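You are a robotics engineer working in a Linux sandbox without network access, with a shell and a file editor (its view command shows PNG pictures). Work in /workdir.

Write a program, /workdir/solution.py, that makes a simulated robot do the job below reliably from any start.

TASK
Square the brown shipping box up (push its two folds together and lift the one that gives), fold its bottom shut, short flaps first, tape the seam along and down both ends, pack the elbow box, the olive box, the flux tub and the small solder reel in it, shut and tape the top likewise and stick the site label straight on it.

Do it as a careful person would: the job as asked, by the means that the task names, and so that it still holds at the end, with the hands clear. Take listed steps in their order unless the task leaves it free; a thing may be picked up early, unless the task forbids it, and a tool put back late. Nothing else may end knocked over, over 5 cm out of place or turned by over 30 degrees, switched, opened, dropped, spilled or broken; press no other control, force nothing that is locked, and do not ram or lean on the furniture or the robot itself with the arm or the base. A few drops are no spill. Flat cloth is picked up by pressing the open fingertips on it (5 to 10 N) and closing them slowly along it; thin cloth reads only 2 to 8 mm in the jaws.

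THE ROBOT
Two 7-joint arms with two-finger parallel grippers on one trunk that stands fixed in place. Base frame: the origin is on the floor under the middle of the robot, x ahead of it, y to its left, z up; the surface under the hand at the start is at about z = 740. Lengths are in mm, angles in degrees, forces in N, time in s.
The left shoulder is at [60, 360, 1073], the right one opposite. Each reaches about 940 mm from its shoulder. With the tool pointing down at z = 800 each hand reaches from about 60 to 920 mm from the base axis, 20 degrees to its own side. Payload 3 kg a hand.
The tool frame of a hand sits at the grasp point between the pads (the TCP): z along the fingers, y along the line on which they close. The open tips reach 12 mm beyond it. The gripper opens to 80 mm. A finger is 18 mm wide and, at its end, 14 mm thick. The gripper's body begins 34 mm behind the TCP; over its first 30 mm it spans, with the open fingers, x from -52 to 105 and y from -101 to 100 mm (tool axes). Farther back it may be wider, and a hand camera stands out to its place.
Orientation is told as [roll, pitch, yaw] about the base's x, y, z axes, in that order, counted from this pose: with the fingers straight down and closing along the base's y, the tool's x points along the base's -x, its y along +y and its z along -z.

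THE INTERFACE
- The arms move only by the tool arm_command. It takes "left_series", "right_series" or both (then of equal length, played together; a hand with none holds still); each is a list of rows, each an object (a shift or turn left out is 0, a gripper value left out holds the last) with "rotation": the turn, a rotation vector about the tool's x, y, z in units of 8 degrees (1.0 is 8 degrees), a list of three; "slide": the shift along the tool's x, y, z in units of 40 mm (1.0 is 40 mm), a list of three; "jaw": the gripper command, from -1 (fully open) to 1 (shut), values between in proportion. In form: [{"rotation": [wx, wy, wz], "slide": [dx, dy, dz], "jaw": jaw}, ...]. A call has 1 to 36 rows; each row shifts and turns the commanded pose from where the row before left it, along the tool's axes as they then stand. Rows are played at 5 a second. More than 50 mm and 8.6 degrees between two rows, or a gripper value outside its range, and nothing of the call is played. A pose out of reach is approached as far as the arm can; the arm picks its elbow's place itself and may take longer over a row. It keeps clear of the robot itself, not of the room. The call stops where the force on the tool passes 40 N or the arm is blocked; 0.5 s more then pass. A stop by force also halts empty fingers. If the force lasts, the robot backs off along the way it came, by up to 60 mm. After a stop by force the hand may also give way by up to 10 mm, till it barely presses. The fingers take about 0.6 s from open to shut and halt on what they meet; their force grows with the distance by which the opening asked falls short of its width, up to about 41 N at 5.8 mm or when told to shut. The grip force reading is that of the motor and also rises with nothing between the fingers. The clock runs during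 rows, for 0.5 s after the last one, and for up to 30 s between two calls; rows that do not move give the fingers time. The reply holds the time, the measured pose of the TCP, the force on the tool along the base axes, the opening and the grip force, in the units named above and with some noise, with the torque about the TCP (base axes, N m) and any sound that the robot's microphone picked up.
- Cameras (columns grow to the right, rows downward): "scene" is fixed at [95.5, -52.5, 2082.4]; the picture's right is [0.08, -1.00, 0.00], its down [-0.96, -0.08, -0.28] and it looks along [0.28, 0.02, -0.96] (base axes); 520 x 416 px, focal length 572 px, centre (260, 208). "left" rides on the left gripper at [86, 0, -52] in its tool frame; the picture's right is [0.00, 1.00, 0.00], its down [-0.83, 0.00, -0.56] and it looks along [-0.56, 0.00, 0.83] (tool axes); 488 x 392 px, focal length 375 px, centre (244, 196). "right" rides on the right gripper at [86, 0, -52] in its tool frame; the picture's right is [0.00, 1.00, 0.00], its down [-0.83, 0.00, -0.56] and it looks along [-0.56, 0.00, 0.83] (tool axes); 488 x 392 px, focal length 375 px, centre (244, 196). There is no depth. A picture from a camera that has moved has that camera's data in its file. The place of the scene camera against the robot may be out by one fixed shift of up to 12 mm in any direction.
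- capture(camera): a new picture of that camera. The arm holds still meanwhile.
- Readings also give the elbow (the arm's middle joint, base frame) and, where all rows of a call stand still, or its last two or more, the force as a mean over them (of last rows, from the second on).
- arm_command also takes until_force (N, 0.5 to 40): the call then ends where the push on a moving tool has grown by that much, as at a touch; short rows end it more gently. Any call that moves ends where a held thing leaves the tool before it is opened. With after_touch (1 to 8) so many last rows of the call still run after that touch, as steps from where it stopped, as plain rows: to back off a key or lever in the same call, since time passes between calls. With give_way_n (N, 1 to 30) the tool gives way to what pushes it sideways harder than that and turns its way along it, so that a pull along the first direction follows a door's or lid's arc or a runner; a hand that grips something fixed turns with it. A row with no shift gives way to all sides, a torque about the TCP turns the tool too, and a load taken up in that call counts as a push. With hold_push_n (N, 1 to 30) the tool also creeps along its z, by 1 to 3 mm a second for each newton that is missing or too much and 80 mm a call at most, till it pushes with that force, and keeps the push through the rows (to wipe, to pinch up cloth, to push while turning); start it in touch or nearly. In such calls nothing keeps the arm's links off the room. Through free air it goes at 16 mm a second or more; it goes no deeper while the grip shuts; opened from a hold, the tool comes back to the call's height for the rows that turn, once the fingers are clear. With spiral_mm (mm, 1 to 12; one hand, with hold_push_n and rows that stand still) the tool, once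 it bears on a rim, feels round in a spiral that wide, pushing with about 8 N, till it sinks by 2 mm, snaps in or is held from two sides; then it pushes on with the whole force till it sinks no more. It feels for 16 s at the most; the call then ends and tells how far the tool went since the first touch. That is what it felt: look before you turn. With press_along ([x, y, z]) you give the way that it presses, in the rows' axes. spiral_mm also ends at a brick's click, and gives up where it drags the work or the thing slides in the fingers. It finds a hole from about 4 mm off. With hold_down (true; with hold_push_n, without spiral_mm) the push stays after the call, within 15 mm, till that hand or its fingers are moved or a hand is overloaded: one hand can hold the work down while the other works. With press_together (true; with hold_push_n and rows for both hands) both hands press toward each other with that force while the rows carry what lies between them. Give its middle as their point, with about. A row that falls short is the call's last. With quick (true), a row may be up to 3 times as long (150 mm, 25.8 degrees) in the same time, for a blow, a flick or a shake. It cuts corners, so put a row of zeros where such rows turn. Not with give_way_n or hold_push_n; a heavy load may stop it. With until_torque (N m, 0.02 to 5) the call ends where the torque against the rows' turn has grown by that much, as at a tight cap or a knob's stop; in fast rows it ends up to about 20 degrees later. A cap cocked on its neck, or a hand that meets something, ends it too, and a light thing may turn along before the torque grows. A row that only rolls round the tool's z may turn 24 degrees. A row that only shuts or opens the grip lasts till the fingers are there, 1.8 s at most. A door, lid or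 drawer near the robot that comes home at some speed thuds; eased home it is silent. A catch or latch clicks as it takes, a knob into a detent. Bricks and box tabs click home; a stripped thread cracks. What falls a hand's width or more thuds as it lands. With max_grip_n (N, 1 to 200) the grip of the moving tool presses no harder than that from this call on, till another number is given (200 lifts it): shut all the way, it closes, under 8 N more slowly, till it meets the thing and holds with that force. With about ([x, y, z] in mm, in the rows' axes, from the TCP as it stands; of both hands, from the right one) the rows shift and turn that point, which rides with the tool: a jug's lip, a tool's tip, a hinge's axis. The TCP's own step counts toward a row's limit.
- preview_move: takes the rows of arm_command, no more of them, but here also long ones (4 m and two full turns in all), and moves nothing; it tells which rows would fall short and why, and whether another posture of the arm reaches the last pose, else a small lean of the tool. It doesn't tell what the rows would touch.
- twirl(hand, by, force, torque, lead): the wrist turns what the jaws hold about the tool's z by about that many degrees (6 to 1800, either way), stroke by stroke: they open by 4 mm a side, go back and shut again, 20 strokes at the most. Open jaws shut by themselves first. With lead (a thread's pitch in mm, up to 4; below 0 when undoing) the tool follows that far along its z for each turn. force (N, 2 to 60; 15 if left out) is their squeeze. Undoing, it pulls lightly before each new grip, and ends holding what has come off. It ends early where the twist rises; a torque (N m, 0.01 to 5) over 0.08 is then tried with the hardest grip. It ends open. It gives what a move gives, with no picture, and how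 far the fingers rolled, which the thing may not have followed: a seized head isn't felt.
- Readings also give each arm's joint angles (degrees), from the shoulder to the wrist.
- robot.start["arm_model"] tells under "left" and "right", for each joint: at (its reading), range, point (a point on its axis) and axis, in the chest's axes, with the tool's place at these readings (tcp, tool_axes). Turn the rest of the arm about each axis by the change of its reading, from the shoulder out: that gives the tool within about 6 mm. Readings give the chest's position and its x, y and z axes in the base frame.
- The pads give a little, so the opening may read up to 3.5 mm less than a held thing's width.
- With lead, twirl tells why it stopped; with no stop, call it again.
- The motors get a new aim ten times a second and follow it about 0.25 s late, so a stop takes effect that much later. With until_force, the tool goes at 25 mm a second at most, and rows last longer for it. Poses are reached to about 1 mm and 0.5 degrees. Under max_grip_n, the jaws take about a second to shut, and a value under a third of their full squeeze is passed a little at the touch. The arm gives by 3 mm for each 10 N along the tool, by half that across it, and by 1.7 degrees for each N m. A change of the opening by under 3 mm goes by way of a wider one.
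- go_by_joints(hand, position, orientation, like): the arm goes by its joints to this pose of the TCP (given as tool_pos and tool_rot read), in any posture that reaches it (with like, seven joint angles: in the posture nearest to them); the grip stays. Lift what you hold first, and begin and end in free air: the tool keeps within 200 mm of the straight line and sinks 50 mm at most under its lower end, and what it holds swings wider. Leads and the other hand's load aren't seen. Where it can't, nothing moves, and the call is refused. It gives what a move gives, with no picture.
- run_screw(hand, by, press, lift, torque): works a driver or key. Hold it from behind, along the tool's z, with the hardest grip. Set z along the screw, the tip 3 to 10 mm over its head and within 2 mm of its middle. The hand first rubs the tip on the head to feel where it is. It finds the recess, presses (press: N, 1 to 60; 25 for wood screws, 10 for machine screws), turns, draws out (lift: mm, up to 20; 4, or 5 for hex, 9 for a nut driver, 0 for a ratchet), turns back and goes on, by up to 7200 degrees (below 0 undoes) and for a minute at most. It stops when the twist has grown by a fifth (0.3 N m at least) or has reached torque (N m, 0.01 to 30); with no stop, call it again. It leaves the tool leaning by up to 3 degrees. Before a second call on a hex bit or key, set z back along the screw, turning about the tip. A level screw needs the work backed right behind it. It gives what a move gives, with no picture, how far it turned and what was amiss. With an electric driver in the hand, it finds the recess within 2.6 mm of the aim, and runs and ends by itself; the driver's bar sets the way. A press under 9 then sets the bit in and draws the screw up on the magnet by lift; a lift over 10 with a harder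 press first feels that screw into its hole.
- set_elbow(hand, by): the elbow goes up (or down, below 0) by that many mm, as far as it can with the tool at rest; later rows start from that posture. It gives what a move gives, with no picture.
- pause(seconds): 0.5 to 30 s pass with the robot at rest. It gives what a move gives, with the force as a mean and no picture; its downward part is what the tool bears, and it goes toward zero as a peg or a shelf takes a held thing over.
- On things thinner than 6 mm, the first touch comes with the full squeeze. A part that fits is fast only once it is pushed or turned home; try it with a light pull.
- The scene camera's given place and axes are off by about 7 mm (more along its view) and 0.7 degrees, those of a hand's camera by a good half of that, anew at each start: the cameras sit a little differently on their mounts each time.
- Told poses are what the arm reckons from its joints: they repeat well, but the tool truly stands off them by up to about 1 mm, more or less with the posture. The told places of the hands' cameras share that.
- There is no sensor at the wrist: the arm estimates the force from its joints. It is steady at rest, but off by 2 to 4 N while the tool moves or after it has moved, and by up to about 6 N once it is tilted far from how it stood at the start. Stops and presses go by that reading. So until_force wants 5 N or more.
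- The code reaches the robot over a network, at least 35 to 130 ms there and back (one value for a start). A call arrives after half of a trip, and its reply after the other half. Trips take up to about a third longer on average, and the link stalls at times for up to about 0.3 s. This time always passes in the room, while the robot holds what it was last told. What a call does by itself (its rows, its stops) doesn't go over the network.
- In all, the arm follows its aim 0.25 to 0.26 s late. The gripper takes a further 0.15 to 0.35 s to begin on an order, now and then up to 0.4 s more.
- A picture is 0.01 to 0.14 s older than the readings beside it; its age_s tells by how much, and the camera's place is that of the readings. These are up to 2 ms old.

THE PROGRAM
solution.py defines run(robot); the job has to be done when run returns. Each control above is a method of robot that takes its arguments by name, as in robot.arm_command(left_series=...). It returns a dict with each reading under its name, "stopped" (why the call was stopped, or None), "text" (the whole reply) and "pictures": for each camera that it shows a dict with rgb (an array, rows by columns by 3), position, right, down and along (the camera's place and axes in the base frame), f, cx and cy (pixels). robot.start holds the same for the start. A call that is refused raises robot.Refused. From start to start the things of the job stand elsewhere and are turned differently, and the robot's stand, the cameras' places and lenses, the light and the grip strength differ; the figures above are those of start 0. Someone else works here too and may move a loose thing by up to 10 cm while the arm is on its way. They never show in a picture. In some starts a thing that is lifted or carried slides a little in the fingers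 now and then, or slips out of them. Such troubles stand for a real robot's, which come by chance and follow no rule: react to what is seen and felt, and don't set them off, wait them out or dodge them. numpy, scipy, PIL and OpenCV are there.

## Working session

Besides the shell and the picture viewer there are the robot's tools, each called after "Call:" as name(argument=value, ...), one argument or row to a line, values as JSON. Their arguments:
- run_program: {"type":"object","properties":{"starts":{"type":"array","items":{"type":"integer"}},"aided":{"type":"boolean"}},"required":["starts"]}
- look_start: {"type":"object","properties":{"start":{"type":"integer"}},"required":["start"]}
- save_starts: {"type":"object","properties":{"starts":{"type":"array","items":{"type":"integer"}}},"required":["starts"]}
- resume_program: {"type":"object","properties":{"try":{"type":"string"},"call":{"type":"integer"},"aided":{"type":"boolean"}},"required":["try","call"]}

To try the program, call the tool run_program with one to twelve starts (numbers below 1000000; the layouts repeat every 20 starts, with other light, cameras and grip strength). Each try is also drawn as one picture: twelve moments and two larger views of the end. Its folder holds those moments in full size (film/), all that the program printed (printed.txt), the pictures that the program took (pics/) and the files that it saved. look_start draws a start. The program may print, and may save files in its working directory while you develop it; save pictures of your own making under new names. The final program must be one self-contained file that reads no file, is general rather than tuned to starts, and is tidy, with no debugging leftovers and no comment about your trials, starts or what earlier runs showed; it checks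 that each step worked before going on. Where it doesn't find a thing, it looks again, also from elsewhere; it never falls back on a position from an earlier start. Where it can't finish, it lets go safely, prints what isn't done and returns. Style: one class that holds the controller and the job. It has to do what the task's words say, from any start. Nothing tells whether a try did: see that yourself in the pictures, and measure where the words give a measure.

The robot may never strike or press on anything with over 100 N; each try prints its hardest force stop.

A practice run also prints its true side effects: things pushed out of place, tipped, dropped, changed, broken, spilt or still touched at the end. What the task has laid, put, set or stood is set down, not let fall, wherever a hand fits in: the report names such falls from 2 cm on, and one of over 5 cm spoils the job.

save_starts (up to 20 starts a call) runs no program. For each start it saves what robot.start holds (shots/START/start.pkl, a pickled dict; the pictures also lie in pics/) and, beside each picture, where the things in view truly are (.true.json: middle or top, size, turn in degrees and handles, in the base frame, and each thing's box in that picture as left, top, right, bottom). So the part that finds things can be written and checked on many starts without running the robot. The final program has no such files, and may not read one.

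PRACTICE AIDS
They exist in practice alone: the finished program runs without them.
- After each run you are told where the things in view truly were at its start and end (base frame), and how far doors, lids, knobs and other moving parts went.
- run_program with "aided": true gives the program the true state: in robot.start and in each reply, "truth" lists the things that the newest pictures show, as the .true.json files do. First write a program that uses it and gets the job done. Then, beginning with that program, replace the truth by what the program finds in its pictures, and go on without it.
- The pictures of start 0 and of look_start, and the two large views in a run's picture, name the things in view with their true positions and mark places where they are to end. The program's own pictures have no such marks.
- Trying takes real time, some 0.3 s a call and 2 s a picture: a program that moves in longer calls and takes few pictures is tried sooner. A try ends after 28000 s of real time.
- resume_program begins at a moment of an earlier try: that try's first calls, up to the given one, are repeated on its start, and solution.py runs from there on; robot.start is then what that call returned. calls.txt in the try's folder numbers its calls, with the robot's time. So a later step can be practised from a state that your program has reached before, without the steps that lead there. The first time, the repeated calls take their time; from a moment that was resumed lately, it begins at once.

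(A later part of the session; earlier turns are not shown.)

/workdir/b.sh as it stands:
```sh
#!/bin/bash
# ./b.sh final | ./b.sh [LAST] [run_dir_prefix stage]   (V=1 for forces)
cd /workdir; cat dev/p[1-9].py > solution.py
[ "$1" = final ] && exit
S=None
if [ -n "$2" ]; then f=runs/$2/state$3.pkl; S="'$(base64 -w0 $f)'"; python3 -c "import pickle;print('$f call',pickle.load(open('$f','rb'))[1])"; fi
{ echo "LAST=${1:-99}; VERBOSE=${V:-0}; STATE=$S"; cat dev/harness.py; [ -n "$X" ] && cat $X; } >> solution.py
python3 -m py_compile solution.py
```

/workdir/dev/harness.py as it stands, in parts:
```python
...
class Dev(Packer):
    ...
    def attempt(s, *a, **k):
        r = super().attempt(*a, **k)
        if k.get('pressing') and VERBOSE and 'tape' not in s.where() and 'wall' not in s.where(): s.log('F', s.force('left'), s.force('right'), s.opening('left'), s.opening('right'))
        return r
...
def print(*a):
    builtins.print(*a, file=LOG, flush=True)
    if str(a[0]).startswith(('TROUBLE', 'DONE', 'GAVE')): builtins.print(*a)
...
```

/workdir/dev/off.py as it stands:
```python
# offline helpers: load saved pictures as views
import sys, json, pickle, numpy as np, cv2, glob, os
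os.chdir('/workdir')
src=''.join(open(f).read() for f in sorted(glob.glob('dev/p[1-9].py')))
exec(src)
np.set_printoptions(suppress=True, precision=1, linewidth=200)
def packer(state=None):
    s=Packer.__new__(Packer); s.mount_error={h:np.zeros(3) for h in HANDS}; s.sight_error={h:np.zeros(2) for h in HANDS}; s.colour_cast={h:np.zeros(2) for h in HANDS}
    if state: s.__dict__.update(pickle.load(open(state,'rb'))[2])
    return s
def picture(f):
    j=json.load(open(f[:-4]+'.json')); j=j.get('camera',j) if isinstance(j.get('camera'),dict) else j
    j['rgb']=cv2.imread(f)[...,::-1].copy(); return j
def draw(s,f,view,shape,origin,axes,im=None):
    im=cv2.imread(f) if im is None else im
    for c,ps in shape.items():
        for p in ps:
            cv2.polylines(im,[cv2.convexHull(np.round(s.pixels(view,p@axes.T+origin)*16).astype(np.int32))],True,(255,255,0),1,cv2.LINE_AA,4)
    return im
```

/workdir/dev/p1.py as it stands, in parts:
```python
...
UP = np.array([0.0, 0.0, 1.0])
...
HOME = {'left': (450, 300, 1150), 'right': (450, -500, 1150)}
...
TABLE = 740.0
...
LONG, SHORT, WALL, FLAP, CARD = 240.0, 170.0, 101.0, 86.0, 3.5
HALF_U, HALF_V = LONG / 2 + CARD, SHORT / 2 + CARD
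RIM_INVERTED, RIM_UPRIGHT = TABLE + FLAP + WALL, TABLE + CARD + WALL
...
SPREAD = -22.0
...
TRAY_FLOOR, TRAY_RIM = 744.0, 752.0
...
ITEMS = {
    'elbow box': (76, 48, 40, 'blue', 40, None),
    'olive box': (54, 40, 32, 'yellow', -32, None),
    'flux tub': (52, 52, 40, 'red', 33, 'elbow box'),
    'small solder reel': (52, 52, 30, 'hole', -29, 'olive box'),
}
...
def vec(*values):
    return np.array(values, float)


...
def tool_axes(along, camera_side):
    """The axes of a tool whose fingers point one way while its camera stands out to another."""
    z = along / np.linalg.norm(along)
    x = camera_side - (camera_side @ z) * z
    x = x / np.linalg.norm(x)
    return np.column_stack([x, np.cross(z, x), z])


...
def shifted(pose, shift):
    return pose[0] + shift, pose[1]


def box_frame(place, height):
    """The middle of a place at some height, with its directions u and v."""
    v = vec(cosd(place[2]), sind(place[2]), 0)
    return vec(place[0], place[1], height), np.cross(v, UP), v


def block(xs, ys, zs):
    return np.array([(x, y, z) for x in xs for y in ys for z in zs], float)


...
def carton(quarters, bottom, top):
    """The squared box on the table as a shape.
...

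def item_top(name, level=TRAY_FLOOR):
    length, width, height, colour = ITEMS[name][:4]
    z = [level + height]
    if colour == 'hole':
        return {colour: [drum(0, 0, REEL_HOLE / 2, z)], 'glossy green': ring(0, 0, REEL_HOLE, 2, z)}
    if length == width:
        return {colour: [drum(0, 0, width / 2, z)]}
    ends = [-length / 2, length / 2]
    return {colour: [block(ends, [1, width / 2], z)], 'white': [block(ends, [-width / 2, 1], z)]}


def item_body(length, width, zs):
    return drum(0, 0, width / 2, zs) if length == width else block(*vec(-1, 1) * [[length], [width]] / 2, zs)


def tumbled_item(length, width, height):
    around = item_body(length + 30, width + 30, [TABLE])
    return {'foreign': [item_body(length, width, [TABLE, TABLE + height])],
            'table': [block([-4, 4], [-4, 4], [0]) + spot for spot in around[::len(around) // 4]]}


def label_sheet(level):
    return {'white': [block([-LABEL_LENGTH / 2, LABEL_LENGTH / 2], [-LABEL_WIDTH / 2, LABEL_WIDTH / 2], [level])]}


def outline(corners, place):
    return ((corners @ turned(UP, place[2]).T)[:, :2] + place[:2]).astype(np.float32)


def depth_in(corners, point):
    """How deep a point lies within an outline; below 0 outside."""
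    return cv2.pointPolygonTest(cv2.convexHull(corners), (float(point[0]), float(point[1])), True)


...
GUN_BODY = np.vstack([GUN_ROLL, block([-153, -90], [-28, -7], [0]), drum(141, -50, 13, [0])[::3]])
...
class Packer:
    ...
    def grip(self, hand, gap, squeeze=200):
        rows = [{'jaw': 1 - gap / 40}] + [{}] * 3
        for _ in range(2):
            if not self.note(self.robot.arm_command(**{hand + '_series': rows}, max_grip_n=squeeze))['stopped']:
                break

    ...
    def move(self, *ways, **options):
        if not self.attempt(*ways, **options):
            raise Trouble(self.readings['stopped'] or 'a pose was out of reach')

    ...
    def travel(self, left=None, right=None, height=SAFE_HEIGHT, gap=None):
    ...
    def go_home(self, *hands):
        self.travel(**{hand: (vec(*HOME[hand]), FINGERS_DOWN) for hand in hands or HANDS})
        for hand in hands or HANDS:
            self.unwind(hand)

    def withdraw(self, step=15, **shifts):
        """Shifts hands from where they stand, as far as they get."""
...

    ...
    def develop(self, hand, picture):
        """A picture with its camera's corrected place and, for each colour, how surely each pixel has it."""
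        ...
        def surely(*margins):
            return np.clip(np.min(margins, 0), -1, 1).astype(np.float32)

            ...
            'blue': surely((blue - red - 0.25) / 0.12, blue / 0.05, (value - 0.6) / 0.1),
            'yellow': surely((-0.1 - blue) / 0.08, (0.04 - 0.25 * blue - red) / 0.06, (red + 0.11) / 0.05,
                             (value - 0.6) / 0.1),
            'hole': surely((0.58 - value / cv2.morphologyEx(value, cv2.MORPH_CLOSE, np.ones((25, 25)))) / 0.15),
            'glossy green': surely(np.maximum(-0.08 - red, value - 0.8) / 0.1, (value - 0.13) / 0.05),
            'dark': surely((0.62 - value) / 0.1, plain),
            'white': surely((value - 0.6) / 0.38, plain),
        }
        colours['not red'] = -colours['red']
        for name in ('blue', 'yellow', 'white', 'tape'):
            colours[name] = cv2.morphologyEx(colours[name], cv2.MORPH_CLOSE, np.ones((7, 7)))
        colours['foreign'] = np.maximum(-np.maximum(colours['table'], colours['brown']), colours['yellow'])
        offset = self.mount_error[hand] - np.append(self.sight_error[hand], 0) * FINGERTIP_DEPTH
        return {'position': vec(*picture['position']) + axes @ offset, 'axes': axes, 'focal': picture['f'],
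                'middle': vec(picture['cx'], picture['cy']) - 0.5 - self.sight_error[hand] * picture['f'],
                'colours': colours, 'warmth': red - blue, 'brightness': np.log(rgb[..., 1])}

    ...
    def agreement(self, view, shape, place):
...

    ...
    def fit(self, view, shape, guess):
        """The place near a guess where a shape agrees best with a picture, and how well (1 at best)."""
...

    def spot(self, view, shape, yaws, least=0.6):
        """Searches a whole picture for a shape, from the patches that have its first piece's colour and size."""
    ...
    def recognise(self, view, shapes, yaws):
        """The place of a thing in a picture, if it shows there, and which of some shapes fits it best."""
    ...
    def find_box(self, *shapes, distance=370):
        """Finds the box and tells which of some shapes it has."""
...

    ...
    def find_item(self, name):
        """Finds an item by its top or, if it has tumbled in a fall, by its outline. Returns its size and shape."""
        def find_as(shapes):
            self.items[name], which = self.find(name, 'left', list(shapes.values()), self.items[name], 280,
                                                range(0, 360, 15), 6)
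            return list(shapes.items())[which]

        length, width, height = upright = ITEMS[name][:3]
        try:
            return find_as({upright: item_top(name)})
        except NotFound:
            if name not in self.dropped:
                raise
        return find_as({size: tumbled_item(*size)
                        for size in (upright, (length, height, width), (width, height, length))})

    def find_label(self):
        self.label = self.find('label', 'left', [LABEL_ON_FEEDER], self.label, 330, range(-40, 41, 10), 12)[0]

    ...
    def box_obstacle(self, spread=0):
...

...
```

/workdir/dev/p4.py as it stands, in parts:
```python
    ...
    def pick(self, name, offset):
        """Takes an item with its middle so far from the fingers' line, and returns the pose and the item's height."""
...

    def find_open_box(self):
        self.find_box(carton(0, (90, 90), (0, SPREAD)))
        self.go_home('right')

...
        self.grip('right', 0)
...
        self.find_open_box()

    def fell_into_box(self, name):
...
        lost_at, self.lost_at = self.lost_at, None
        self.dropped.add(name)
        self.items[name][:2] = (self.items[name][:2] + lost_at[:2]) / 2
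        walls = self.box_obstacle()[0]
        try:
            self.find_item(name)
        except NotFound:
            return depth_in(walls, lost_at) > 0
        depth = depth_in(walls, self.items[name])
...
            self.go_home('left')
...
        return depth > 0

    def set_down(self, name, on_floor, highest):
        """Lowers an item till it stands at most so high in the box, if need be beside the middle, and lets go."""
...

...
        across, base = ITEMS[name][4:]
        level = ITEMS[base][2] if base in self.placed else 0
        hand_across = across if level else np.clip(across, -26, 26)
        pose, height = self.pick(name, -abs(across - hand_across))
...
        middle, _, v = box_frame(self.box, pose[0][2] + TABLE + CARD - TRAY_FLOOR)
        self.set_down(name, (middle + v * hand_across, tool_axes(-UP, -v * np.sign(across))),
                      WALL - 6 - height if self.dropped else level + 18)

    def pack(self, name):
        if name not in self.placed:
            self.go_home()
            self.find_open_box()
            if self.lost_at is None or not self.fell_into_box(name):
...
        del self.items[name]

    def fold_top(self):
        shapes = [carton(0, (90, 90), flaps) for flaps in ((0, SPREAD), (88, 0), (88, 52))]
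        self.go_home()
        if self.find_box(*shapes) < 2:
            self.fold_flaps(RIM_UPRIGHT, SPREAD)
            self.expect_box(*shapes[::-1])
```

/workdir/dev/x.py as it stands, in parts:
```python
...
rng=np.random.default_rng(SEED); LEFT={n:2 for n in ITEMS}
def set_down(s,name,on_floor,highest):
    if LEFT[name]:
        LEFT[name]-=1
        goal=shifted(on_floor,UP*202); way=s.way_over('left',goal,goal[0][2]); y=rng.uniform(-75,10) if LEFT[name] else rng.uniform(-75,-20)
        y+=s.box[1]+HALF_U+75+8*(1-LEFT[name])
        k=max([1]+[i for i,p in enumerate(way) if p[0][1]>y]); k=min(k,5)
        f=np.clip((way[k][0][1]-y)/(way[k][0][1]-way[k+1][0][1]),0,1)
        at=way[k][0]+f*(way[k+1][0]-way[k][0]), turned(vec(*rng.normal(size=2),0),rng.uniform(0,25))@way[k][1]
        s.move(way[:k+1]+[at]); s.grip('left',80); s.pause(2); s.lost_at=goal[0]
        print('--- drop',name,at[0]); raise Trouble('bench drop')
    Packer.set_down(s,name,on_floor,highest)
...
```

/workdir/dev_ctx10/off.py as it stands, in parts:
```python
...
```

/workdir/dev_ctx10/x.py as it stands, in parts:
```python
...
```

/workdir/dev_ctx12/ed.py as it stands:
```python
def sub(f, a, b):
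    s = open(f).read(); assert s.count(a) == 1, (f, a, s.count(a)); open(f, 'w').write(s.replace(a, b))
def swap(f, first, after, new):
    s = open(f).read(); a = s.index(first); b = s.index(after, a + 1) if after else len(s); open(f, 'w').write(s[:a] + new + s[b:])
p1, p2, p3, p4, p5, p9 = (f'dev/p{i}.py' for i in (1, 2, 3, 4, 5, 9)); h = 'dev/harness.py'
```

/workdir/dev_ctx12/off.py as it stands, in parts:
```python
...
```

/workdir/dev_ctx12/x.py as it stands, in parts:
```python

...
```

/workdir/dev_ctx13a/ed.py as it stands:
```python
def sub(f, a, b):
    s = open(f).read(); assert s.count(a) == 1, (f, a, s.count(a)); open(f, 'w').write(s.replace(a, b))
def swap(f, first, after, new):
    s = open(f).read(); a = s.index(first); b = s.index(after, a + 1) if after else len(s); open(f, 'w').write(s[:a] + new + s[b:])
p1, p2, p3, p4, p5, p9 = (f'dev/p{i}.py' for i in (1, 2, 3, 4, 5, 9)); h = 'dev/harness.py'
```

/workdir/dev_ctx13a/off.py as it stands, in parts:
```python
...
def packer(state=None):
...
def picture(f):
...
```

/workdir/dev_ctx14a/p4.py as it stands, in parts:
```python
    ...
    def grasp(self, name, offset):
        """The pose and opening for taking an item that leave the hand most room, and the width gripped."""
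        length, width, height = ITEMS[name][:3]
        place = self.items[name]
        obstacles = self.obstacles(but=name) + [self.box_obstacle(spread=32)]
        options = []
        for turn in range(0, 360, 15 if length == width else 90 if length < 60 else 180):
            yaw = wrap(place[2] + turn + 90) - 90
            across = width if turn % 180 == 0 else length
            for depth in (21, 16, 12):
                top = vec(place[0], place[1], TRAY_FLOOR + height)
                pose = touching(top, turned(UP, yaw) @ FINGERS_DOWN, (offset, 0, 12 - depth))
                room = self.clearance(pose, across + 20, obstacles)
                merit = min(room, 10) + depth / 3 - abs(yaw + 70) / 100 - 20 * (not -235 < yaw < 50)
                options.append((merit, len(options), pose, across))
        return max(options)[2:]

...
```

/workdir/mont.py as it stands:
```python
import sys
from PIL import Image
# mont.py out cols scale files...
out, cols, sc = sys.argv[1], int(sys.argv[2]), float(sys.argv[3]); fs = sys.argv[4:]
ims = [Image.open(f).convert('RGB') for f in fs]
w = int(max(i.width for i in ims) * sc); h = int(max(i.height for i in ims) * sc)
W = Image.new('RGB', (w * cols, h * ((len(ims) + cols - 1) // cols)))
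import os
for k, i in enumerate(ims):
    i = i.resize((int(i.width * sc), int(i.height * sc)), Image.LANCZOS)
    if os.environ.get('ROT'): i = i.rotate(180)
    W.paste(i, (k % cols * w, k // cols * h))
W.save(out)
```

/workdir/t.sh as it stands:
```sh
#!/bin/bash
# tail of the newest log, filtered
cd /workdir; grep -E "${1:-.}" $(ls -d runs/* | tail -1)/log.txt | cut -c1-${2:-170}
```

View /workdir/v/a.png

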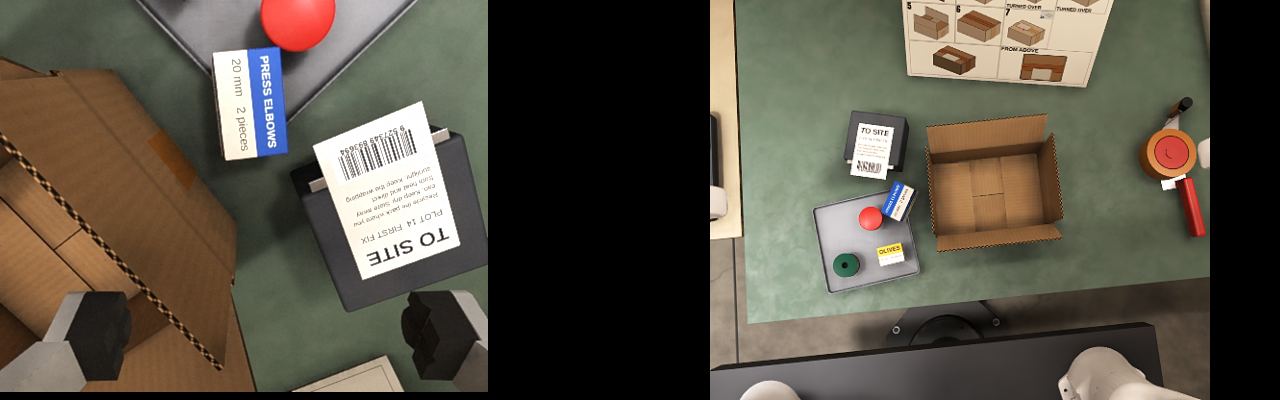

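```bash
cd /workdir; cat > /tmp/e.py <<'EOF'
exec(open('dev/ed.py').read())
swap(p4,'    def drag_from_box(','    def set_down(','''    def find_open_box(self):
        self.find_box(carton(0, (90, 90), (0, SPREAD)))
        self.go_home('right')

    def slide_box(self, distance):
        """Slides the open box to the right, or back, by its right flap."""
        middle, u, v = box_frame(self.box, RIM_UPRIGHT + FLAP - 26)
        first, last = ((middle + u * (HALF_U - 2 + along), tool_axes(-UP, -v)) for along in (0, distance))
        self.travel(right=shifted(first, UP * 60), gap=40)
        self.move(right=[first], step=8, until_force=8)
        self.grip('right', 0)
        self.attempt(right=[last], step=6)
        self.box[:2] += u[:2] * distance
        self.grip('right', 40)
        self.withdraw(right=UP * 60)
        self.find_open_box()

    def fell_into_box(self, name):
        """Looks for an item that slipped out on its way; unless it lies in the box, makes room for the hand at it."""
        lost_at, self.lost_at = self.lost_at, None
        self.dropped.add(name)
        self.items[name][:2] = (self.items[name][:2] + lost_at[:2]) / 2
        walls = self.box_obstacle()[0]
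        try:
            self.find_item(name)
        except NotFound:
            return depth_in(walls, lost_at) > 0
        depth = depth_in(walls, self.items[name])
        if -120 < depth < 0:
            self.go_home('left')
            free = min(-depth_in(walls, point) for point in outline(GUN_BODY, self.gun))
            self.slide_box(min(140 + depth, free - 10))
        return depth > 0

''')
swap(p4,'    def pack(','    def fold_top(','''    def carry_into_box(self, name):
        across, base = ITEMS[name][4:]
        level = ITEMS[base][2] if base in self.placed else 0
        hand_across = across if level else np.clip(across, -26, 26)
        pose, height = self.pick(name, -abs(across - hand_across))
        aside = self.work_place[1] - self.box[1]
        if self.dropped and aside > 25:
            self.travel(left=(np.append(HOME['left'][:2], pose[0][2] + 205), pose[1]), height=pose[0][2] + 205)
            self.slide_box(-aside)
        middle, _, v = box_frame(self.box, pose[0][2] + TABLE + CARD - TRAY_FLOOR)
        self.set_down(name, (middle + v * hand_across, tool_axes(-UP, -v * np.sign(across))),
                      WALL - 6 - height if self.dropped else level + 18)

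    def pack(self, name):
        if name not in self.placed:
            self.go_home()
            self.find_open_box()
            if self.lost_at is None or not self.fell_into_box(name):
                self.carry_into_box(name)
        del self.items[name]

''')
EOF
python3 /tmp/e.py; X=dev/x.py ./b.sh 11 109_start166 8
```

```text
runs/109_start166/state8.pkl call 191
```

Call:
resume_program(
  try="runs/109_start166",
  call=191,
  aided=true,
)

```text
start 166: the program ran to its end; ended at 621 s after 71 calls; force stops 2, the hardest at 40 N; side effects: order box left top is still touched; order elbows was dropped, not set down; elbow box was let fall 21 cm into its place; picture: runs/116_start166/film.png
truly, at the start (base frame, mm): brown shipping box middle [499.0, -146.0, 742.0], turned -87.0 degrees; elbow box middle [452.0, 174.0, 764.0], turned -82.0 degrees; brown shipping box inside top [455.0, -149.0, 828.0], turned -87.0 degrees; olive box middle [375.0, 67.0, 760.0], turned -82.0 degrees; flux tub middle [465.0, 75.0, 764.0], turned -82.0 degrees; small solder reel middle [362.0, 168.0, 759.0], turned -82.0 degrees; site label middle [598.0, 82.0, 815.0], turned -104.0 degrees; brown shipping box back wall middle [509.0, -316.0, 752.0], turned to 178.0 degrees (shut 90.0, open 0.0); brown shipping box back bottom flap middle [415.0, -321.0, 752.0], turned to 0.0 degrees (shut 90.0, open 0.0); brown shipping box back top flap middle [603.0, -310.0, 752.0], turned to 0.0 degrees (shut 90.0, open 0.0); label feeder middle [623.0, 76.0, 777.0], turned -104.0 degrees; order tray middle [413.0, 124.0, 746.0], turned -82.0 degrees; brown shipping box left wall middle [497.0, -111.0, 749.0], turned to 2.0 degrees (shut 90.0, open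 0.0); brown shipping box front bottom flap middle [405.0, -151.0, 742.0], turned to 0.0 degrees (shut 90.0, open 0.0); brown shipping box front top flap middle [593.0, -140.0, 742.0], turned to 0.0 degrees (shut 90.0, open 0.0); red tape gun middle [495.0, -529.0, 769.0], turned 11.0 degrees
truly, at the end (base frame, mm): brown shipping box middle [571.0, -164.0, 792.0], turned -88.0 degrees; elbow box middle [502.0, 1.0, 760.0], turned 10.0 degrees; brown shipping box inside top [485.0, -167.0, 748.0], turned -88.0 degrees; flux tub middle [462.0, 83.0, 764.0], turned -82.0 degrees; small solder reel middle [362.0, 168.0, 759.0], turned -82.0 degrees; site label middle [598.0, 82.0, 815.0], turned -104.0 degrees; brown shipping box left top flap middle [481.0, -44.0, 882.0], turned to 1.5 degrees (shut 90.0, open 0.0); brown shipping box left wall middle [481.0, -43.0, 792.0], turned to 91.0 degrees (shut 90.0, open 0.0); brown shipping box left bottom flap middle [481.0, -86.0, 746.0], turned to 89.9 degrees (shut 90.0, open 0.0); label feeder middle [623.0, 76.0, 777.0], turned -104.0 degrees; order tray middle [413.0, 124.0, 746.0], turned -82.0 degrees; brown shipping box back top flap middle [382.0, -167.0, 883.0], turned to -21.5 degrees (shut 90.0, open 0.0); brown shipping box front top flap middle [588.0, -164.0, 883.0], turned to -22.6 degrees (shut 90.0, open 0.0); brown shipping box back bottom flap middle [441.0, -165.0, 742.0], turned to 90.0 degrees (shut 90.0, open 0.0); brown shipping box front bottom flap middle [528.0, -165.0, 742.0], turned to 90.2 degrees (shut 90.0, open 0.0); brown shipping box right bottom flap middle [488.0, -244.0, 746.0], turned to 89.9 degrees (shut 90.0, open 0.0)
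truly, parts that move: brown shipping box back wall turns from 90 (shut) to 0 (open) degrees: 178 at the start, 88.9 to 178 on the way, 89 at the end; brown shipping box back bottom flap turns from 90 (shut) to 0 (open) degrees: 0 at the start, 0 to 90 on the way, 90 at the end; brown shipping box back top flap turns from 90 (shut) to 0 (open) degrees: 0 at the start, -21.5 to 0 on the way, -21.5 at the end; brown shipping box left wall turns from 90 (shut) to 0 (open) degrees: 2 at the start, 2 to 91.1 on the way, 91 at the end; brown shipping box front bottom flap turns from 90 (shut) to 0 (open) degrees: 0 at the start, 0 to 90.2 on the way, 90.2 at the end; brown shipping box front top flap turns from 90 (shut) to 0 (open) degrees: 0 at the start, -22.7 to 0 on the way, -22.6 at the end; brown shipping box left top flap turns from 90 (shut) to 0 (open) degrees: -0.1 at the start, -0.1 to 1.8 on the way, 1.5 at the end; brown shipping box right top flap turns from 90 (shut) to 0 (open) degrees: 0.3 at the start, -0.3 to 0.3 on the way, -0.1 at the end
TROUBLE [206] bench drop pack:1464 carry_into_box:1456 set_down:1671
TROUBLE [260] bench drop pack:1464 carry_into_box:1456 set_down:1671
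TROUBLE [261] stopped in row 11 (left hand): the force on the tool passed its limit at 40 N (the readings are from after the let_go:405 put_item_back:1388 travel:352
TROUBLE [262] stopped in row 13 (left hand): the force on the tool passed its limit at 40 N (the readings are from after the let_go:405 put_item_back:1388 travel:352
GAVE UP pack the elbow box
```

```bash
cd /workdir; ./t.sh '==|drop|found|TROUBLE|LIMIT|STOP|heard|MOVED|GAVE' 150
```

```text
== 8 pack the elbow box (call 191)
[194] found box [ 487.9 -156.1    0.1] 0 true [488.0, -161.0, 748.0] -90.0 btf=-22 bw=89 ftf=-23 lw=91 rw=91
[197] found elbow box [451.7 175.4 277.7] 0 true [452.0, 174.0, 764.0] -82.0 
[205 grip:277] heard: thud
--- drop elbow box [482.7  10.9 976.5]
TROUBLE [206] bench drop pack:1464 carry_into_box:1456 set_down:1671
[218] found box [ 487.8 -156.7    0.1] 0 true [488.0, -162.0, 748.0] -90.0 btf=-22 bw=89 ftf=-23 ltf=1 lw=91 rw=91
[229] found elbow box [490.4   9.6 329.4] 0 true [491.0, 13.0, 769.0] -31.0 
[238] found box [ 486.4 -251.2    0.7] 0 true [486.0, -255.0, 748.0] -89.0 btf=-22 bw=89 ftf=-23 ltf=1 lw=91 rw=91
[241] found elbow box [490.6   9.5 328.3] 0 true [491.0, 13.0, 769.0] -31.0 
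[256] found box [ 482.6 -157.1    1.1] 0 true [482.0, -161.0, 748.0] -88.0 btf=-22 bw=89 ftf=-23 ltf=1 lw=91
[259 grip:277] heard: thud
--- drop elbow box [489.6  -8.5 986.7]
TROUBLE [260] bench drop pack:1464 carry_into_box:1456 set_down:1671
[261 travel:349] STOP stopped in row 11 (left hand): the force on the tool passed its limit at 40 N (the readings are from after the [479.4  15.3 890.
TROUBLE [261] stopped in row 11 (left hand): the force on the tool passed its limit at 40 N (the readings are from after the let_go:405 put_item_back:
[262 travel:349] STOP stopped in row 13 (left hand): the force on the tool passed its limit at 40 N (the readings are from after the [479.6  17.  890.
TROUBLE [262] stopped in row 13 (left hand): the force on the tool passed its limit at 40 N (the readings are from after the let_go:405 put_item_back:
GAVE UP pack the elbow box
```

```bash
cd /workdir; sed -i "s/s.grip('left',80); s.pause(2);/s.grip('left',80); s.release=None; s.pause(2);/" dev/x.py; X=dev/x.py ./b.sh 11 109_start166 8
```

```text
runs/109_start166/state8.pkl call 191
```

Call:
resume_program(
  try="runs/109_start166",
  call=191,
  aided=true,
)

```text
start 166: the program ran to its end; ended at 739 s after 214 calls; force stops 0; side effects: order elbows was dropped, not set down; elbow box was let fall 20 cm into its place; picture: runs/117_start166/film.png
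truly, at the start (base frame, mm): brown shipping box middle [499.0, -146.0, 742.0], turned -87.0 degrees; elbow box middle [452.0, 174.0, 764.0], turned -82.0 degrees; brown shipping box inside top [455.0, -149.0, 828.0], turned -87.0 degrees; olive box middle [375.0, 67.0, 760.0], turned -82.0 degrees; flux tub middle [465.0, 75.0, 764.0], turned -82.0 degrees; small solder reel middle [362.0, 168.0, 759.0], turned -82.0 degrees; site label middle [598.0, 82.0, 815.0], turned -104.0 degrees; brown shipping box back wall middle [509.0, -316.0, 752.0], turned to 178.0 degrees (shut 90.0, open 0.0); brown shipping box back bottom flap middle [415.0, -321.0, 752.0], turned to 0.0 degrees (shut 90.0, open 0.0); brown shipping box back top flap middle [603.0, -310.0, 752.0], turned to 0.0 degrees (shut 90.0, open 0.0); label feeder middle [623.0, 76.0, 777.0], turned -104.0 degrees; order tray middle [413.0, 124.0, 746.0], turned -82.0 degrees; brown shipping box left wall middle [497.0, -111.0, 749.0], turned to 2.0 degrees (shut 90.0, open 0.0); brown shipping box front bottom flap middle [405.0, -151.0, 742.0], turned to 0.0 degrees (shut 90.0, open 0.0); brown shipping box front top flap middle [593.0, -140.0, 742.0], turned to 0.0 degrees (shut 90.0, open 0.0); red tape gun middle [495.0, -529.0, 769.0], turned 11.0 degrees
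truly, at the end (base frame, mm): brown shipping box middle [573.0, -162.0, 792.0], turned -88.0 degrees; elbow box middle [527.0, 1.0, 764.0], turned 26.0 degrees; brown shipping box inside top [486.0, -164.0, 748.0], turned -88.0 degrees; olive box middle [375.0, 67.0, 760.0], turned -82.0 degrees; flux tub middle [454.0, 106.0, 764.0], turned -77.0 degrees; small solder reel middle [362.0, 168.0, 759.0], turned -82.0 degrees; site label middle [598.0, 82.0, 815.0], turned -104.0 degrees; brown shipping box right top flap middle [489.0, -284.0, 882.0], turned to 0.3 degrees (shut 90.0, open 0.0); red tape gun middle [498.0, -579.0, 769.0], turned 4.0 degrees; brown shipping box right wall middle [489.0, -284.0, 792.0], turned to 91.0 degrees (shut 90.0, open 0.0); brown shipping box back top flap middle [383.0, -164.0, 883.0], turned to -21.5 degrees (shut 90.0, open 0.0); brown shipping box left top flap middle [482.0, -42.0, 882.0], turned to 1.5 degrees (shut 90.0, open 0.0); order tray middle [413.0, 124.0, 746.0], turned -82.0 degrees
truly, parts that move: brown shipping box back wall turns from 90 (shut) to 0 (open) degrees: 178 at the start, 88.9 to 178 on the way, 89 at the end; brown shipping box back bottom flap turns from 90 (shut) to 0 (open) degrees: 0 at the start, 0 to 90 on the way, 90 at the end; brown shipping box back top flap turns from 90 (shut) to 0 (open) degrees: 0 at the start, -21.5 to 0 on the way, -21.5 at the end; brown shipping box left wall turns from 90 (shut) to 0 (open) degrees: 2 at the start, 2 to 91.1 on the way, 91 at the end; brown shipping box front bottom flap turns from 90 (shut) to 0 (open) degrees: 0 at the start, 0 to 90.2 on the way, 90.2 at the end; brown shipping box front top flap turns from 90 (shut) to 0 (open) degrees: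 0 at the start, -22.7 to 0 on the way, -22.6 at the end; brown shipping box left top flap turns from 90 (shut) to 0 (open) degrees: -0.1 at the start, -0.1 to 1.5 on the way, 1.5 at the end; brown shipping box right top flap turns from 90 (shut) to 0 (open) degrees: 0.3 at the start, -0.2 to 0.5 on the way, 0.3 at the end
TROUBLE [206] bench drop pack:1464 carry_into_box:1456 set_down:1671
TROUBLE [248] bench drop pack:1464 carry_into_box:1456 set_down:1671
TROUBLE [340] the left hand found no way: it found no way there; nothing moved pack:1464 carry_into_box:1450 pick:1370 travel:357 swing:1610 swing:366
TROUBLE [399] the left hand found no way: it found no way there; nothing moved pack:1464 carry_into_box:1450 pick:1370 travel:357 swing:1610 swing:366
GAVE UP pack the elbow box
```

```bash
cd /workdir; ./t.sh '==|drop|found|TROUBLE|LIMIT|STOP|MOVED|GAVE' 130 | grep -v "bench drop" | sed 's/ btf.*//'
```

```text
== 8 pack the elbow box (call 191)
[194] found box [ 487.9 -156.1    0.1] 0 true [488.0, -161.0, 748.0] -90.0
[197] found elbow box [451.7 175.4 277.8] 0 true [452.0, 174.0, 764.0] -82.0 
--- drop elbow box [482.8  10.9 976.5]
[214] found box [ 487.7 -158.2    0.2] 0 true [488.0, -162.0, 748.0] -90.0
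[217] found elbow box [483.8  38.8 329. ] 0 true [483.0, 37.0, 771.0] -31.0 
[226] found box [ 488.8 -223.     0.8] 0 true [488.0, -227.0, 748.0] -89.0
[229] found elbow box [484.3  39.5 328.6] 0 true [483.0, 37.0, 771.0] -31.0 
[244] found box [ 486.  -158.1    1.4] 0 true [486.0, -163.0, 748.0] -88.0
--- drop elbow box [492.   -9.4 986.6]
[256] found box [ 486.2 -159.9    1.3] 0 true [486.0, -164.0, 748.0] -88.0
[293] found elbow box [829.3 -42.  132.7] 2 true [527.0, 1.0, 764.0] 26.0 
[337] found elbow box [839.8 -51.1 144.7] 0 true [527.0, 1.0, 764.0] 26.0 
TROUBLE [340] the left hand found no way: it found no way there; nothing moved pack:1464 carry_into_box:1450 pick:1370 travel:357 
[351] found box [ 486.9 -159.6    1.3] 0 true [486.0, -164.0, 748.0] -88.0
[396] found elbow box [827.1 -44.4 180.1] 0 true [527.0, 1.0, 764.0] 26.0 
TROUBLE [399] the left hand found no way: it found no way there; nothing moved pack:1464 carry_into_box:1450 pick:1370 travel:357 
GAVE UP pack the elbow box
```

```bash
cd /workdir; P=runs/117_start166/pics; F=($(ls $P/*_left.png)); echo ${#F[@]}; for i in "${!F[@]}"; do echo -n "$i:$(basename ${F[$i]} _left.png) "; done; python3 mont.py v/a.png 4 0.75 ${F[@]:7:12}
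```

```text
42
0:237 1:239 2:259 3:272 4:274 5:304 6:306 7:308 8:310 9:312 10:314 11:316 12:320 13:322 14:326 15:328 16:331 17:333 18:335 19:339 20:343 21:347 22:351 23:355 24:359 25:363 26:367 27:371 28:375 29:379 30:383 31:403 32:407 33:411 34:415 35:419 36:424 37:428 38:432 39:436 40:440 41:444 
```

View /workdir/v/a.png

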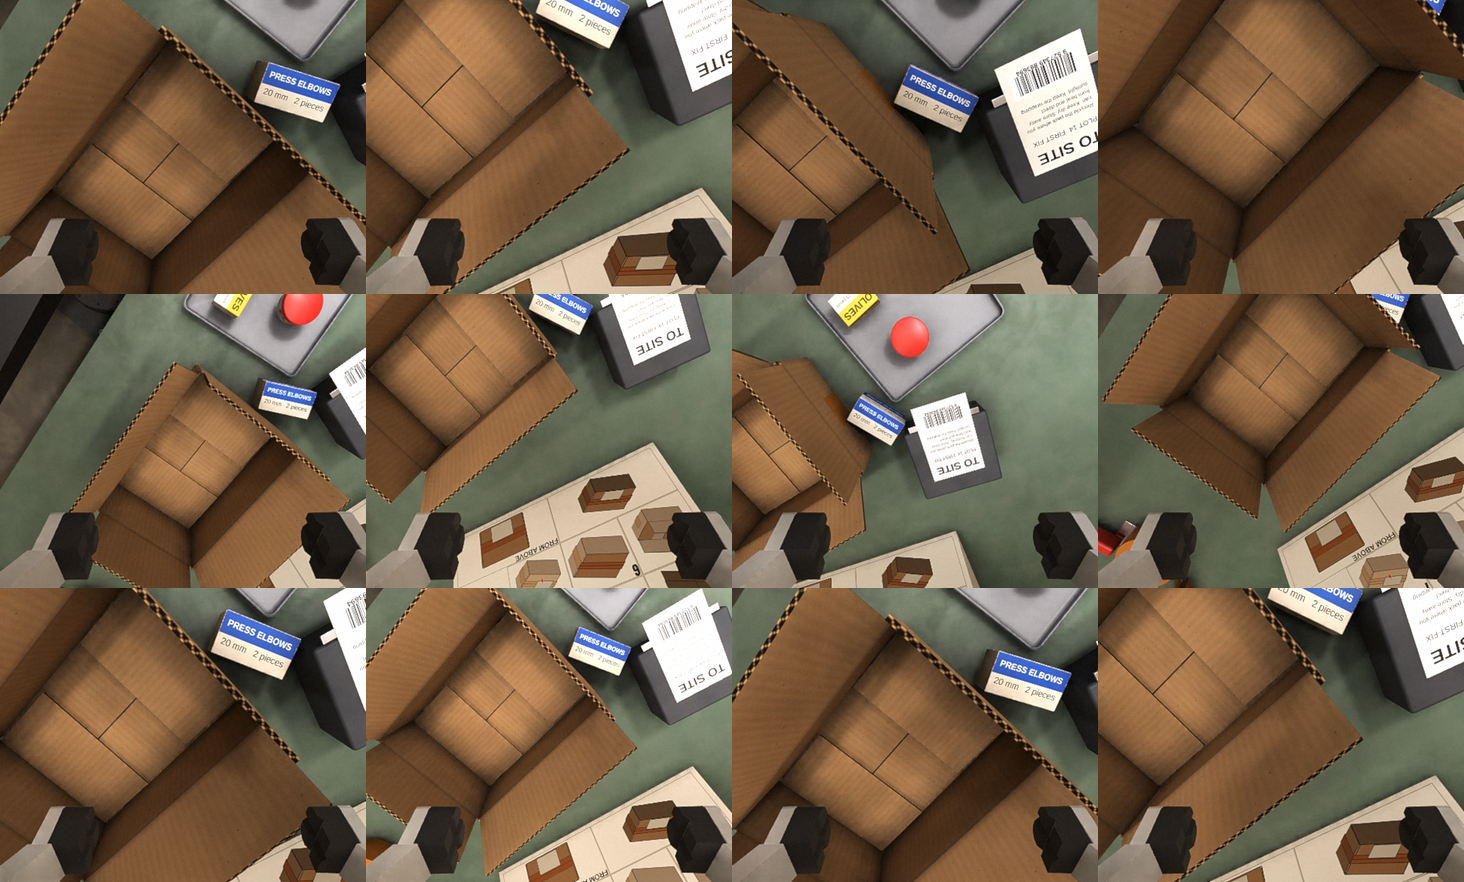

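```bash
cd /workdir; cat > dev/c14.py <<'EOF'
exec(open('dev/off.py').read())
s=packer('runs/109_start166/state8.pkl'); P='runs/117_start166/pics/'
ims=[]
for n in (304,306,312,316,322):
    f=P+f'{n}_left.png'; v=s.develop('left',picture(f)); sh=item_top('elbow box')
    p,m=max((s.fit(v,sh,(527,1,y)) for y in (26,206)),key=lambda r:r[1])
    print(n,p,round(m,2),[round(np.divide(*s.agreement(v,dict([x]),p)),2) for x in sh.items()],s.spot(v,sh,range(0,360,15)), [s.spot(v,tumbled_item(*z),range(0,360,15)) for z in ((76,48,40),(76,40,48))])
    if n in(304,312): ims.append(np.hstack([((v['colours'][c]+1)*127).astype(np.uint8) for c in ('blue','white','foreign')]))
cv2.imwrite('v/a.png',cv2.resize(np.vstack(ims),None,fx=0.7,fy=0.7))
EOF
python3 dev/c14.py
```

```text
304 [529.3   0.5  25.5] 0.51 [np.float64(0.58), np.float64(0.43)] None [None, None]
306 [527.9  -3.1  25.7] 0.6 [np.float64(0.62), np.float64(0.58)] None [None, None]
312 [529.   -0.2  25.2] 0.19 [np.float64(0.24), np.float64(0.14)] None [None, None]
316 [526.5  -3.2  25.5] 0.58 [np.float64(0.6), np.float64(0.56)] None [None, None]
322 [528.7  -2.6  26.1] 0.53 [np.float64(0.56), np.float64(0.5)] None [None, None]
```

View /workdir/v/a.png

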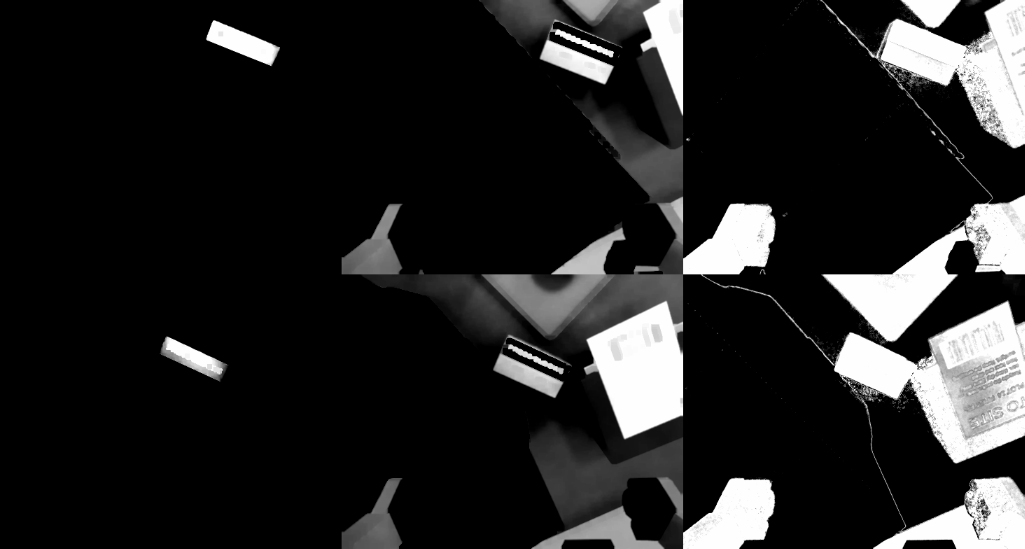

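```bash
cd /workdir; grep -n "item_top" dev/p*.py dev/harness.py | cut -c1-150; cat > /tmp/e.py <<'EOF'
exec(open('dev/ed.py').read())
sub(p1,'''def item_top(name, level=TRAY_FLOOR):
    length, width, height, colour = ITEMS[name][:4]
    z = [level + height]
''','''def item_top(name, size=None):
    length, width, height = size or ITEMS[name][:3]
    colour, z = ITEMS[name][3], [TRAY_FLOOR + height]
''')
swap(p1,'def tumbled_item(','def label_sheet(','''def tumbled_item(length, width, height):
    x, y, z = vec(-1, 1) * length / 2, vec(-1, 1) * width / 2, [TABLE + height / 2]
    margin = [block(side * (x[1] + vec(10, 22)), y, z) for side in (1, -1)]
    margin += [block(x, side * (y[1] + vec(10, 22)), z) for side in (1, -1)]
    return {'foreign': [item_body(length, width, [TABLE, TABLE + height])], 'not foreign': margin}


''')
sub(p1,'''        colours['not red'] = -colours['red']
''','')
sub(p1,'''        colours['foreign'] = np.maximum(-np.maximum(colours['table'], colours['brown']), colours['yellow'])
''','''        foreign = surely(-colours['table'], -colours['brown'], (value - 0.3) / 0.1)
        colours['foreign'] = np.maximum(foreign, colours['yellow'])
        colours.update({'not ' + name: -colours[name] for name in ('red', 'foreign')})
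''')
swap(p1,'''        length, width, height = upright = ITEMS[name][:3]
''','    def find_label(','''        length, width, height = ITEMS[name][:3]
        sizes = ((length, width, height), (length, height, width), (width, height, length))
        printed = sizes[:2] if name in self.dropped and length > width else sizes[:1]
        try:
            return find_as({size: item_top(name, size) for size in printed})
        except NotFound:
            if name not in self.dropped:
                raise
        return find_as({size: tumbled_item(*size) for size in sizes})

''')
EOF
python3 /tmp/e.py; cat > dev/c14.py <<'EOF'
exec(open('dev/off.py').read())
s=packer('runs/109_start166/state8.pkl'); P='runs/117_start166/pics/'
S=((76,48,40),(76,40,48),(48,40,76))
for f in sorted(glob.glob(P+'*_left.png'))[5:30]:
    v=s.develop('left',picture(f))
    a=s.recognise(v,[item_top('elbow box',z) for z in S[:2]],range(0,360,15)); b=s.recognise(v,[tumbled_item(*z) for z in S],range(0,360,15))
    print(f[-12:-9],*a,'|',*b, b[0] is not None and round(np.divide(*s.agreement(v,tumbled_item(*S[b[1]]),b[0])),2))
EOF
python3 dev/c14.py
```

```text
dev/p1.py:157:def item_top(name, level=TRAY_FLOOR):
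dev/p1.py:621:            return find_as({upright: item_top(name)})
dev/p1.py:661:        sought.update({name: (item_top(name), range(0, 360, 15)) for name in ITEMS})
304 [528.1  -0.3  25.5] 1 | [527.5   0.6  25.8] 1 0.81
306 [525.7  -3.7  25.6] 1 | [526.7  -3.5  27.8] 1 0.78
308 [525.8  -1.   25.5] 1 | [529.9   1.5  26. ] 1 0.73
310 None None | None None False
312 None None | [527.8  -1.   26. ] 1 0.86
314 None None | None None False
316 [523.2  -3.7  25.5] 1 | [528.2  -2.9  27.2] 1 0.71
320 None None | None None False
322 [527.3   0.1  24.3] 1 | [527.9  -3.   25.7] 1 0.8
326 None None | None None False
328 [528.   -0.6  25.7] 1 | [527.5   0.2  26.1] 1 0.78
331 [526.   -3.4  25.2] 1 | [526.9  -2.9  27.4] 1 0.72
333 [525.4  -0.9  25.5] 1 | [530.4   2.3  25.8] 1 0.67
335 None None | None None False
339 None None | None None False
343 None None | [819.8 -37.1   9.3] 0 0.68
347 None None | [805.6 -48.4  80. ] 0 0.61
351 None None | None None False
355 None None | [817.  -39.8   8.8] 0 0.68
359 None None | [805.7 -48.2  79. ] 0 0.61
363 None None | None None False
367 None None | [805.7 -48.9  78. ] 0 0.6
371 None None | [819.6 -40.2  10.9] 0 0.67
375 None None | None None False
379 None None | [805.9 -48.   79.8] 0 0.6
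```

```bash
cd /workdir; cat > /tmp/e.py <<'EOF'
exec(open('dev/ed.py').read())
sub(p1,'''        colours.update({'not ' + name: -colours[name] for name in ('red', 'foreign')})
''','''        colours['bare'] = np.maximum(colours['table'], np.minimum(-foreign, 0))
        colours['not red'] = -colours['red']
''')
sub(p1,"'not foreign': margin","'bare': margin")
EOF
python3 /tmp/e.py; python3 dev/c14.py | grep -v "None None False"; X=dev/x.py ./b.sh 11 109_start166 8
```

```text
304 [528.1  -0.3  25.5] 1 | [528.4   1.   25.4] 1 0.67
306 [525.7  -3.7  25.6] 1 | [527.2  -3.1  25.9] 1 0.65
312 None None | [527.4  -0.6  25.4] 1 0.69
322 [527.3   0.1  24.3] 1 | [528.   -3.2  23.8] 1 0.68
328 [528.   -0.6  25.7] 1 | [527.6   0.4  25.1] 1 0.64
339 None None | [821.4 -38.5  -4.3] 0 0.67
runs/109_start166/state8.pkl call 191
```

Call:
resume_program(
  try="runs/109_start166",
  call=191,
  aided=true,
)

```text
start 166: the program ran to its end; ended at 1576 s after 547 calls; force stops 0; side effects: order solder was dropped, not set down; small solder reel was let fall 20 cm into its place; picture: runs/118_start166/film.png
truly, at the start (base frame, mm): brown shipping box middle [499.0, -146.0, 742.0], turned -87.0 degrees; elbow box middle [452.0, 174.0, 764.0], turned -82.0 degrees; brown shipping box inside top [455.0, -149.0, 828.0], turned -87.0 degrees; olive box middle [375.0, 67.0, 760.0], turned -82.0 degrees; flux tub middle [465.0, 75.0, 764.0], turned -82.0 degrees; small solder reel middle [362.0, 168.0, 759.0], turned -82.0 degrees; site label middle [598.0, 82.0, 815.0], turned -104.0 degrees; brown shipping box back wall middle [509.0, -316.0, 752.0], turned to 178.0 degrees (shut 90.0, open 0.0); brown shipping box back bottom flap middle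 [415.0, -321.0, 752.0], turned to 0.0 degrees (shut 90.0, open 0.0); brown shipping box back top flap middle [603.0, -310.0, 752.0], turned to 0.0 degrees (shut 90.0, open 0.0); label feeder middle [623.0, 76.0, 777.0], turned -104.0 degrees; order tray middle [413.0, 124.0, 746.0], turned -82.0 degrees; brown shipping box left wall middle [497.0, -111.0, 749.0], turned to 2.0 degrees (shut 90.0, open 0.0); brown shipping box front bottom flap middle [405.0, -151.0, 742.0], turned to 0.0 degrees (shut 90.0, open 0.0); brown shipping box front top flap middle [593.0, -140.0, 742.0], turned to 0.0 degrees (shut 90.0, open 0.0); red tape gun middle [495.0, -529.0, 769.0], turned 11.0 degrees
truly, at the end (base frame, mm): brown shipping box middle [550.0, -151.0, 792.0], turned -82.0 degrees; elbow box middle [502.0, -147.0, 763.0], turned 8.0 degrees; brown shipping box inside top [464.0, -163.0, 748.0], turned -82.0 degrees; olive box middle [429.0, -158.0, 760.0], turned 98.0 degrees; flux tub middle [495.0, -154.0, 808.0], turned -87.0 degrees; small solder reel middle [470.0, 162.0, 769.0], turned 120.0 degrees; site label middle [598.0, 82.0, 815.0], turned -104.0 degrees; brown shipping box right top flap middle [480.0, -282.0, 882.0], turned to 0.0 degrees (shut 90.0, open 0.0); brown shipping box back top flap middle [362.0, -174.0, 884.0], turned to -21.4 degrees (shut 90.0, open 0.0); brown shipping box front top flap middle [566.0, -149.0, 883.0], turned to -22.5 degrees (shut 90.0, open 0.0); brown shipping box left top flap middle [447.0, -41.0, 882.0], turned to 1.0 degrees (shut 90.0, open 0.0); brown shipping box right wall middle [480.0, -282.0, 793.0], turned to 91.0 degrees (shut 90.0, open 0.0); brown shipping box back wall middle [377.0, -172.0,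 793.0], turned to 89.0 degrees (shut 90.0, open 0.0); brown shipping box right bottom flap middle [475.0, -239.0, 746.0], turned to 89.7 degrees (shut 90.0, open 0.0); brown shipping box left wall middle [447.0, -41.0, 793.0], turned to 91.0 degrees (shut 90.0, open 0.0); brown shipping box back bottom flap middle [420.0, -166.0, 742.0], turned to 89.9 degrees (shut 90.0, open 0.0)
truly, parts that move: brown shipping box back wall turns from 90 (shut) to 0 (open) degrees: 178 at the start, 88.9 to 178 on the way, 89 at the end; brown shipping box back bottom flap turns from 90 (shut) to 0 (open) degrees: 0 at the start, 0 to 90 on the way, 89.9 at the end; brown shipping box back top flap turns from 90 (shut) to 0 (open) degrees: 0 at the start, -21.5 to 0 on the way, -21.4 at the end; brown shipping box left wall turns from 90 (shut) to 0 (open) degrees: 2 at the start, 2 to 91.1 on the way, 91 at the end; brown shipping box front bottom flap turns from 90 (shut) to 0 (open) degrees: 0 at the start, 0 to 90.2 on the way, 89.9 at the end; brown shipping box front top flap turns from 90 (shut) to 0 (open) degrees: 0 at the start, -22.7 to 0 on the way, -22.5 at the end; brown shipping box left top flap turns from 90 (shut) to 0 (open) degrees: -0.1 at the start, -0.1 to 1.5 on the way, 1 at the end; brown shipping box right top flap turns from 90 (shut) to 0 (open) degrees: 0.3 at the start, -0.6 to 0.5 on the way, 0 at the end
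TROUBLE [206] bench drop pack:1468 carry_into_box:1460 set_down:1675
TROUBLE [252] bench drop pack:1468 carry_into_box:1460 set_down:1675
TROUBLE [319] bench drop pack:1468 carry_into_box:1460 set_down:1675
TROUBLE [363] bench drop pack:1468 carry_into_box:1460 set_down:1675
TROUBLE [426] bench drop pack:1468 carry_into_box:1460 set_down:1675
TROUBLE [522] bench drop pack:1468 carry_into_box:1460 set_down:1675
TROUBLE [645] bench drop pack:1468 carry_into_box:1460 set_down:1675
TROUBLE [689] bench drop pack:1468 carry_into_box:1460 set_down:1675
DONE
```

```bash
cd /workdir; ./t.sh '==|drop|found [^b]|TROUBLE|LIMIT|STOP|MOVED|GAVE' 130 | grep -v "bench drop" | sed 's/ btf.*//'
```

```text
== 8 pack the elbow box (call 191)
[197] found elbow box [451.7 175.6 277.8] 0 true [452.0, 174.0, 764.0] -82.0 
--- drop elbow box [483.   10.9 976.5]
[221] found elbow box [481.9  12.7 339.3] 0 true [481.0, 17.0, 770.0] -20.0 
[233] found elbow box [482.9  12.2 339.7] 0 true [481.0, 17.0, 770.0] -20.0 
--- drop elbow box [490.9  -8.5 977.6]
[271] found elbow box [500.5  -2.3   3.7] 0 true [501.0, -1.0, 760.0] 4.0 
[283] found elbow box [501.7  -1.7   3.3] 0 true [501.0, -1.0, 760.0] 4.0 
[302 set_down:1439] STOP stopped in row 31 (left hand): touch [ 507.  -157.3  778.6] [ 448.8 -499.8 1149.3]
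== 9 pack the olive box (call 304)
[310] found olive box [375.3  67.1 277.6] 0 true [375.0, 67.0, 760.0] -82.0 
--- drop olive box [395.4  12.6 968.5]
[332] found olive box [392.5  -4.9 260.8] 0 true [392.0, -5.0, 763.0] -98.0 
[344] found olive box [393.2  -5.7 260.9] 0 true [392.0, -5.0, 763.0] -98.0 
--- drop olive box [450.7  -8.4 969.8]
[378] found olive box [447.1 -13.7 177.7] 0 true [446.0, -16.0, 756.0] 178.0 
[390] found olive box [446.7 -12.1 179.8] 0 true [445.0, -14.0, 756.0] -180.0 
[409 set_down:1439] STOP stopped in row 35 (left hand): touch [ 448.6 -160.3  770.6] [ 450.8 -499.4 1150.2]
== 10 pack the flux tub (call 411)
[417] found flux tub [458.2  96.    6.3] 0 true [457.0, 96.0, 764.0] -75.0 
--- drop flux tub [481.4 -23.6 976.5]
[465] found flux tub [500.1  -5.7 149.2] 1 true [501.0, -9.0, 760.0] 60.0 
[503] found flux tub [499.8 -11.9  46.2] 0 true [501.0, -9.0, 760.0] 60.0 
--- drop flux tub [483.1  15.5 977.5]
[577] found flux tub [411.9 -22.9   9. ] 1 true [415.0, -21.0, 765.0] -168.0 
[609] found flux tub [417.3 -21.1  43.8] 0 true [416.0, -18.0, 765.0] -172.0 
[628 set_down:1439] STOP stopped in row 12 (left hand): touch [ 499.8 -155.   817.6] [ 450.1 -500.4 1150.7]
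== 11 pack the small solder reel (call 630)
[636] found small solder reel [362.4 169.5  47.9] 0 true [361.0, 169.0, 759.0] -82.0 
--- drop small solder reel [390.   46.5 966.5]
[658] found small solder reel [391.4  46.9  18.6] 0 true [390.0, 44.0, 763.0] -116.0 
[670] found small solder reel [391.   47.1  17.7] 0 true [390.0, 44.0, 763.0] -116.0 
--- drop small solder reel [439.9 -18.4 967.7]
```

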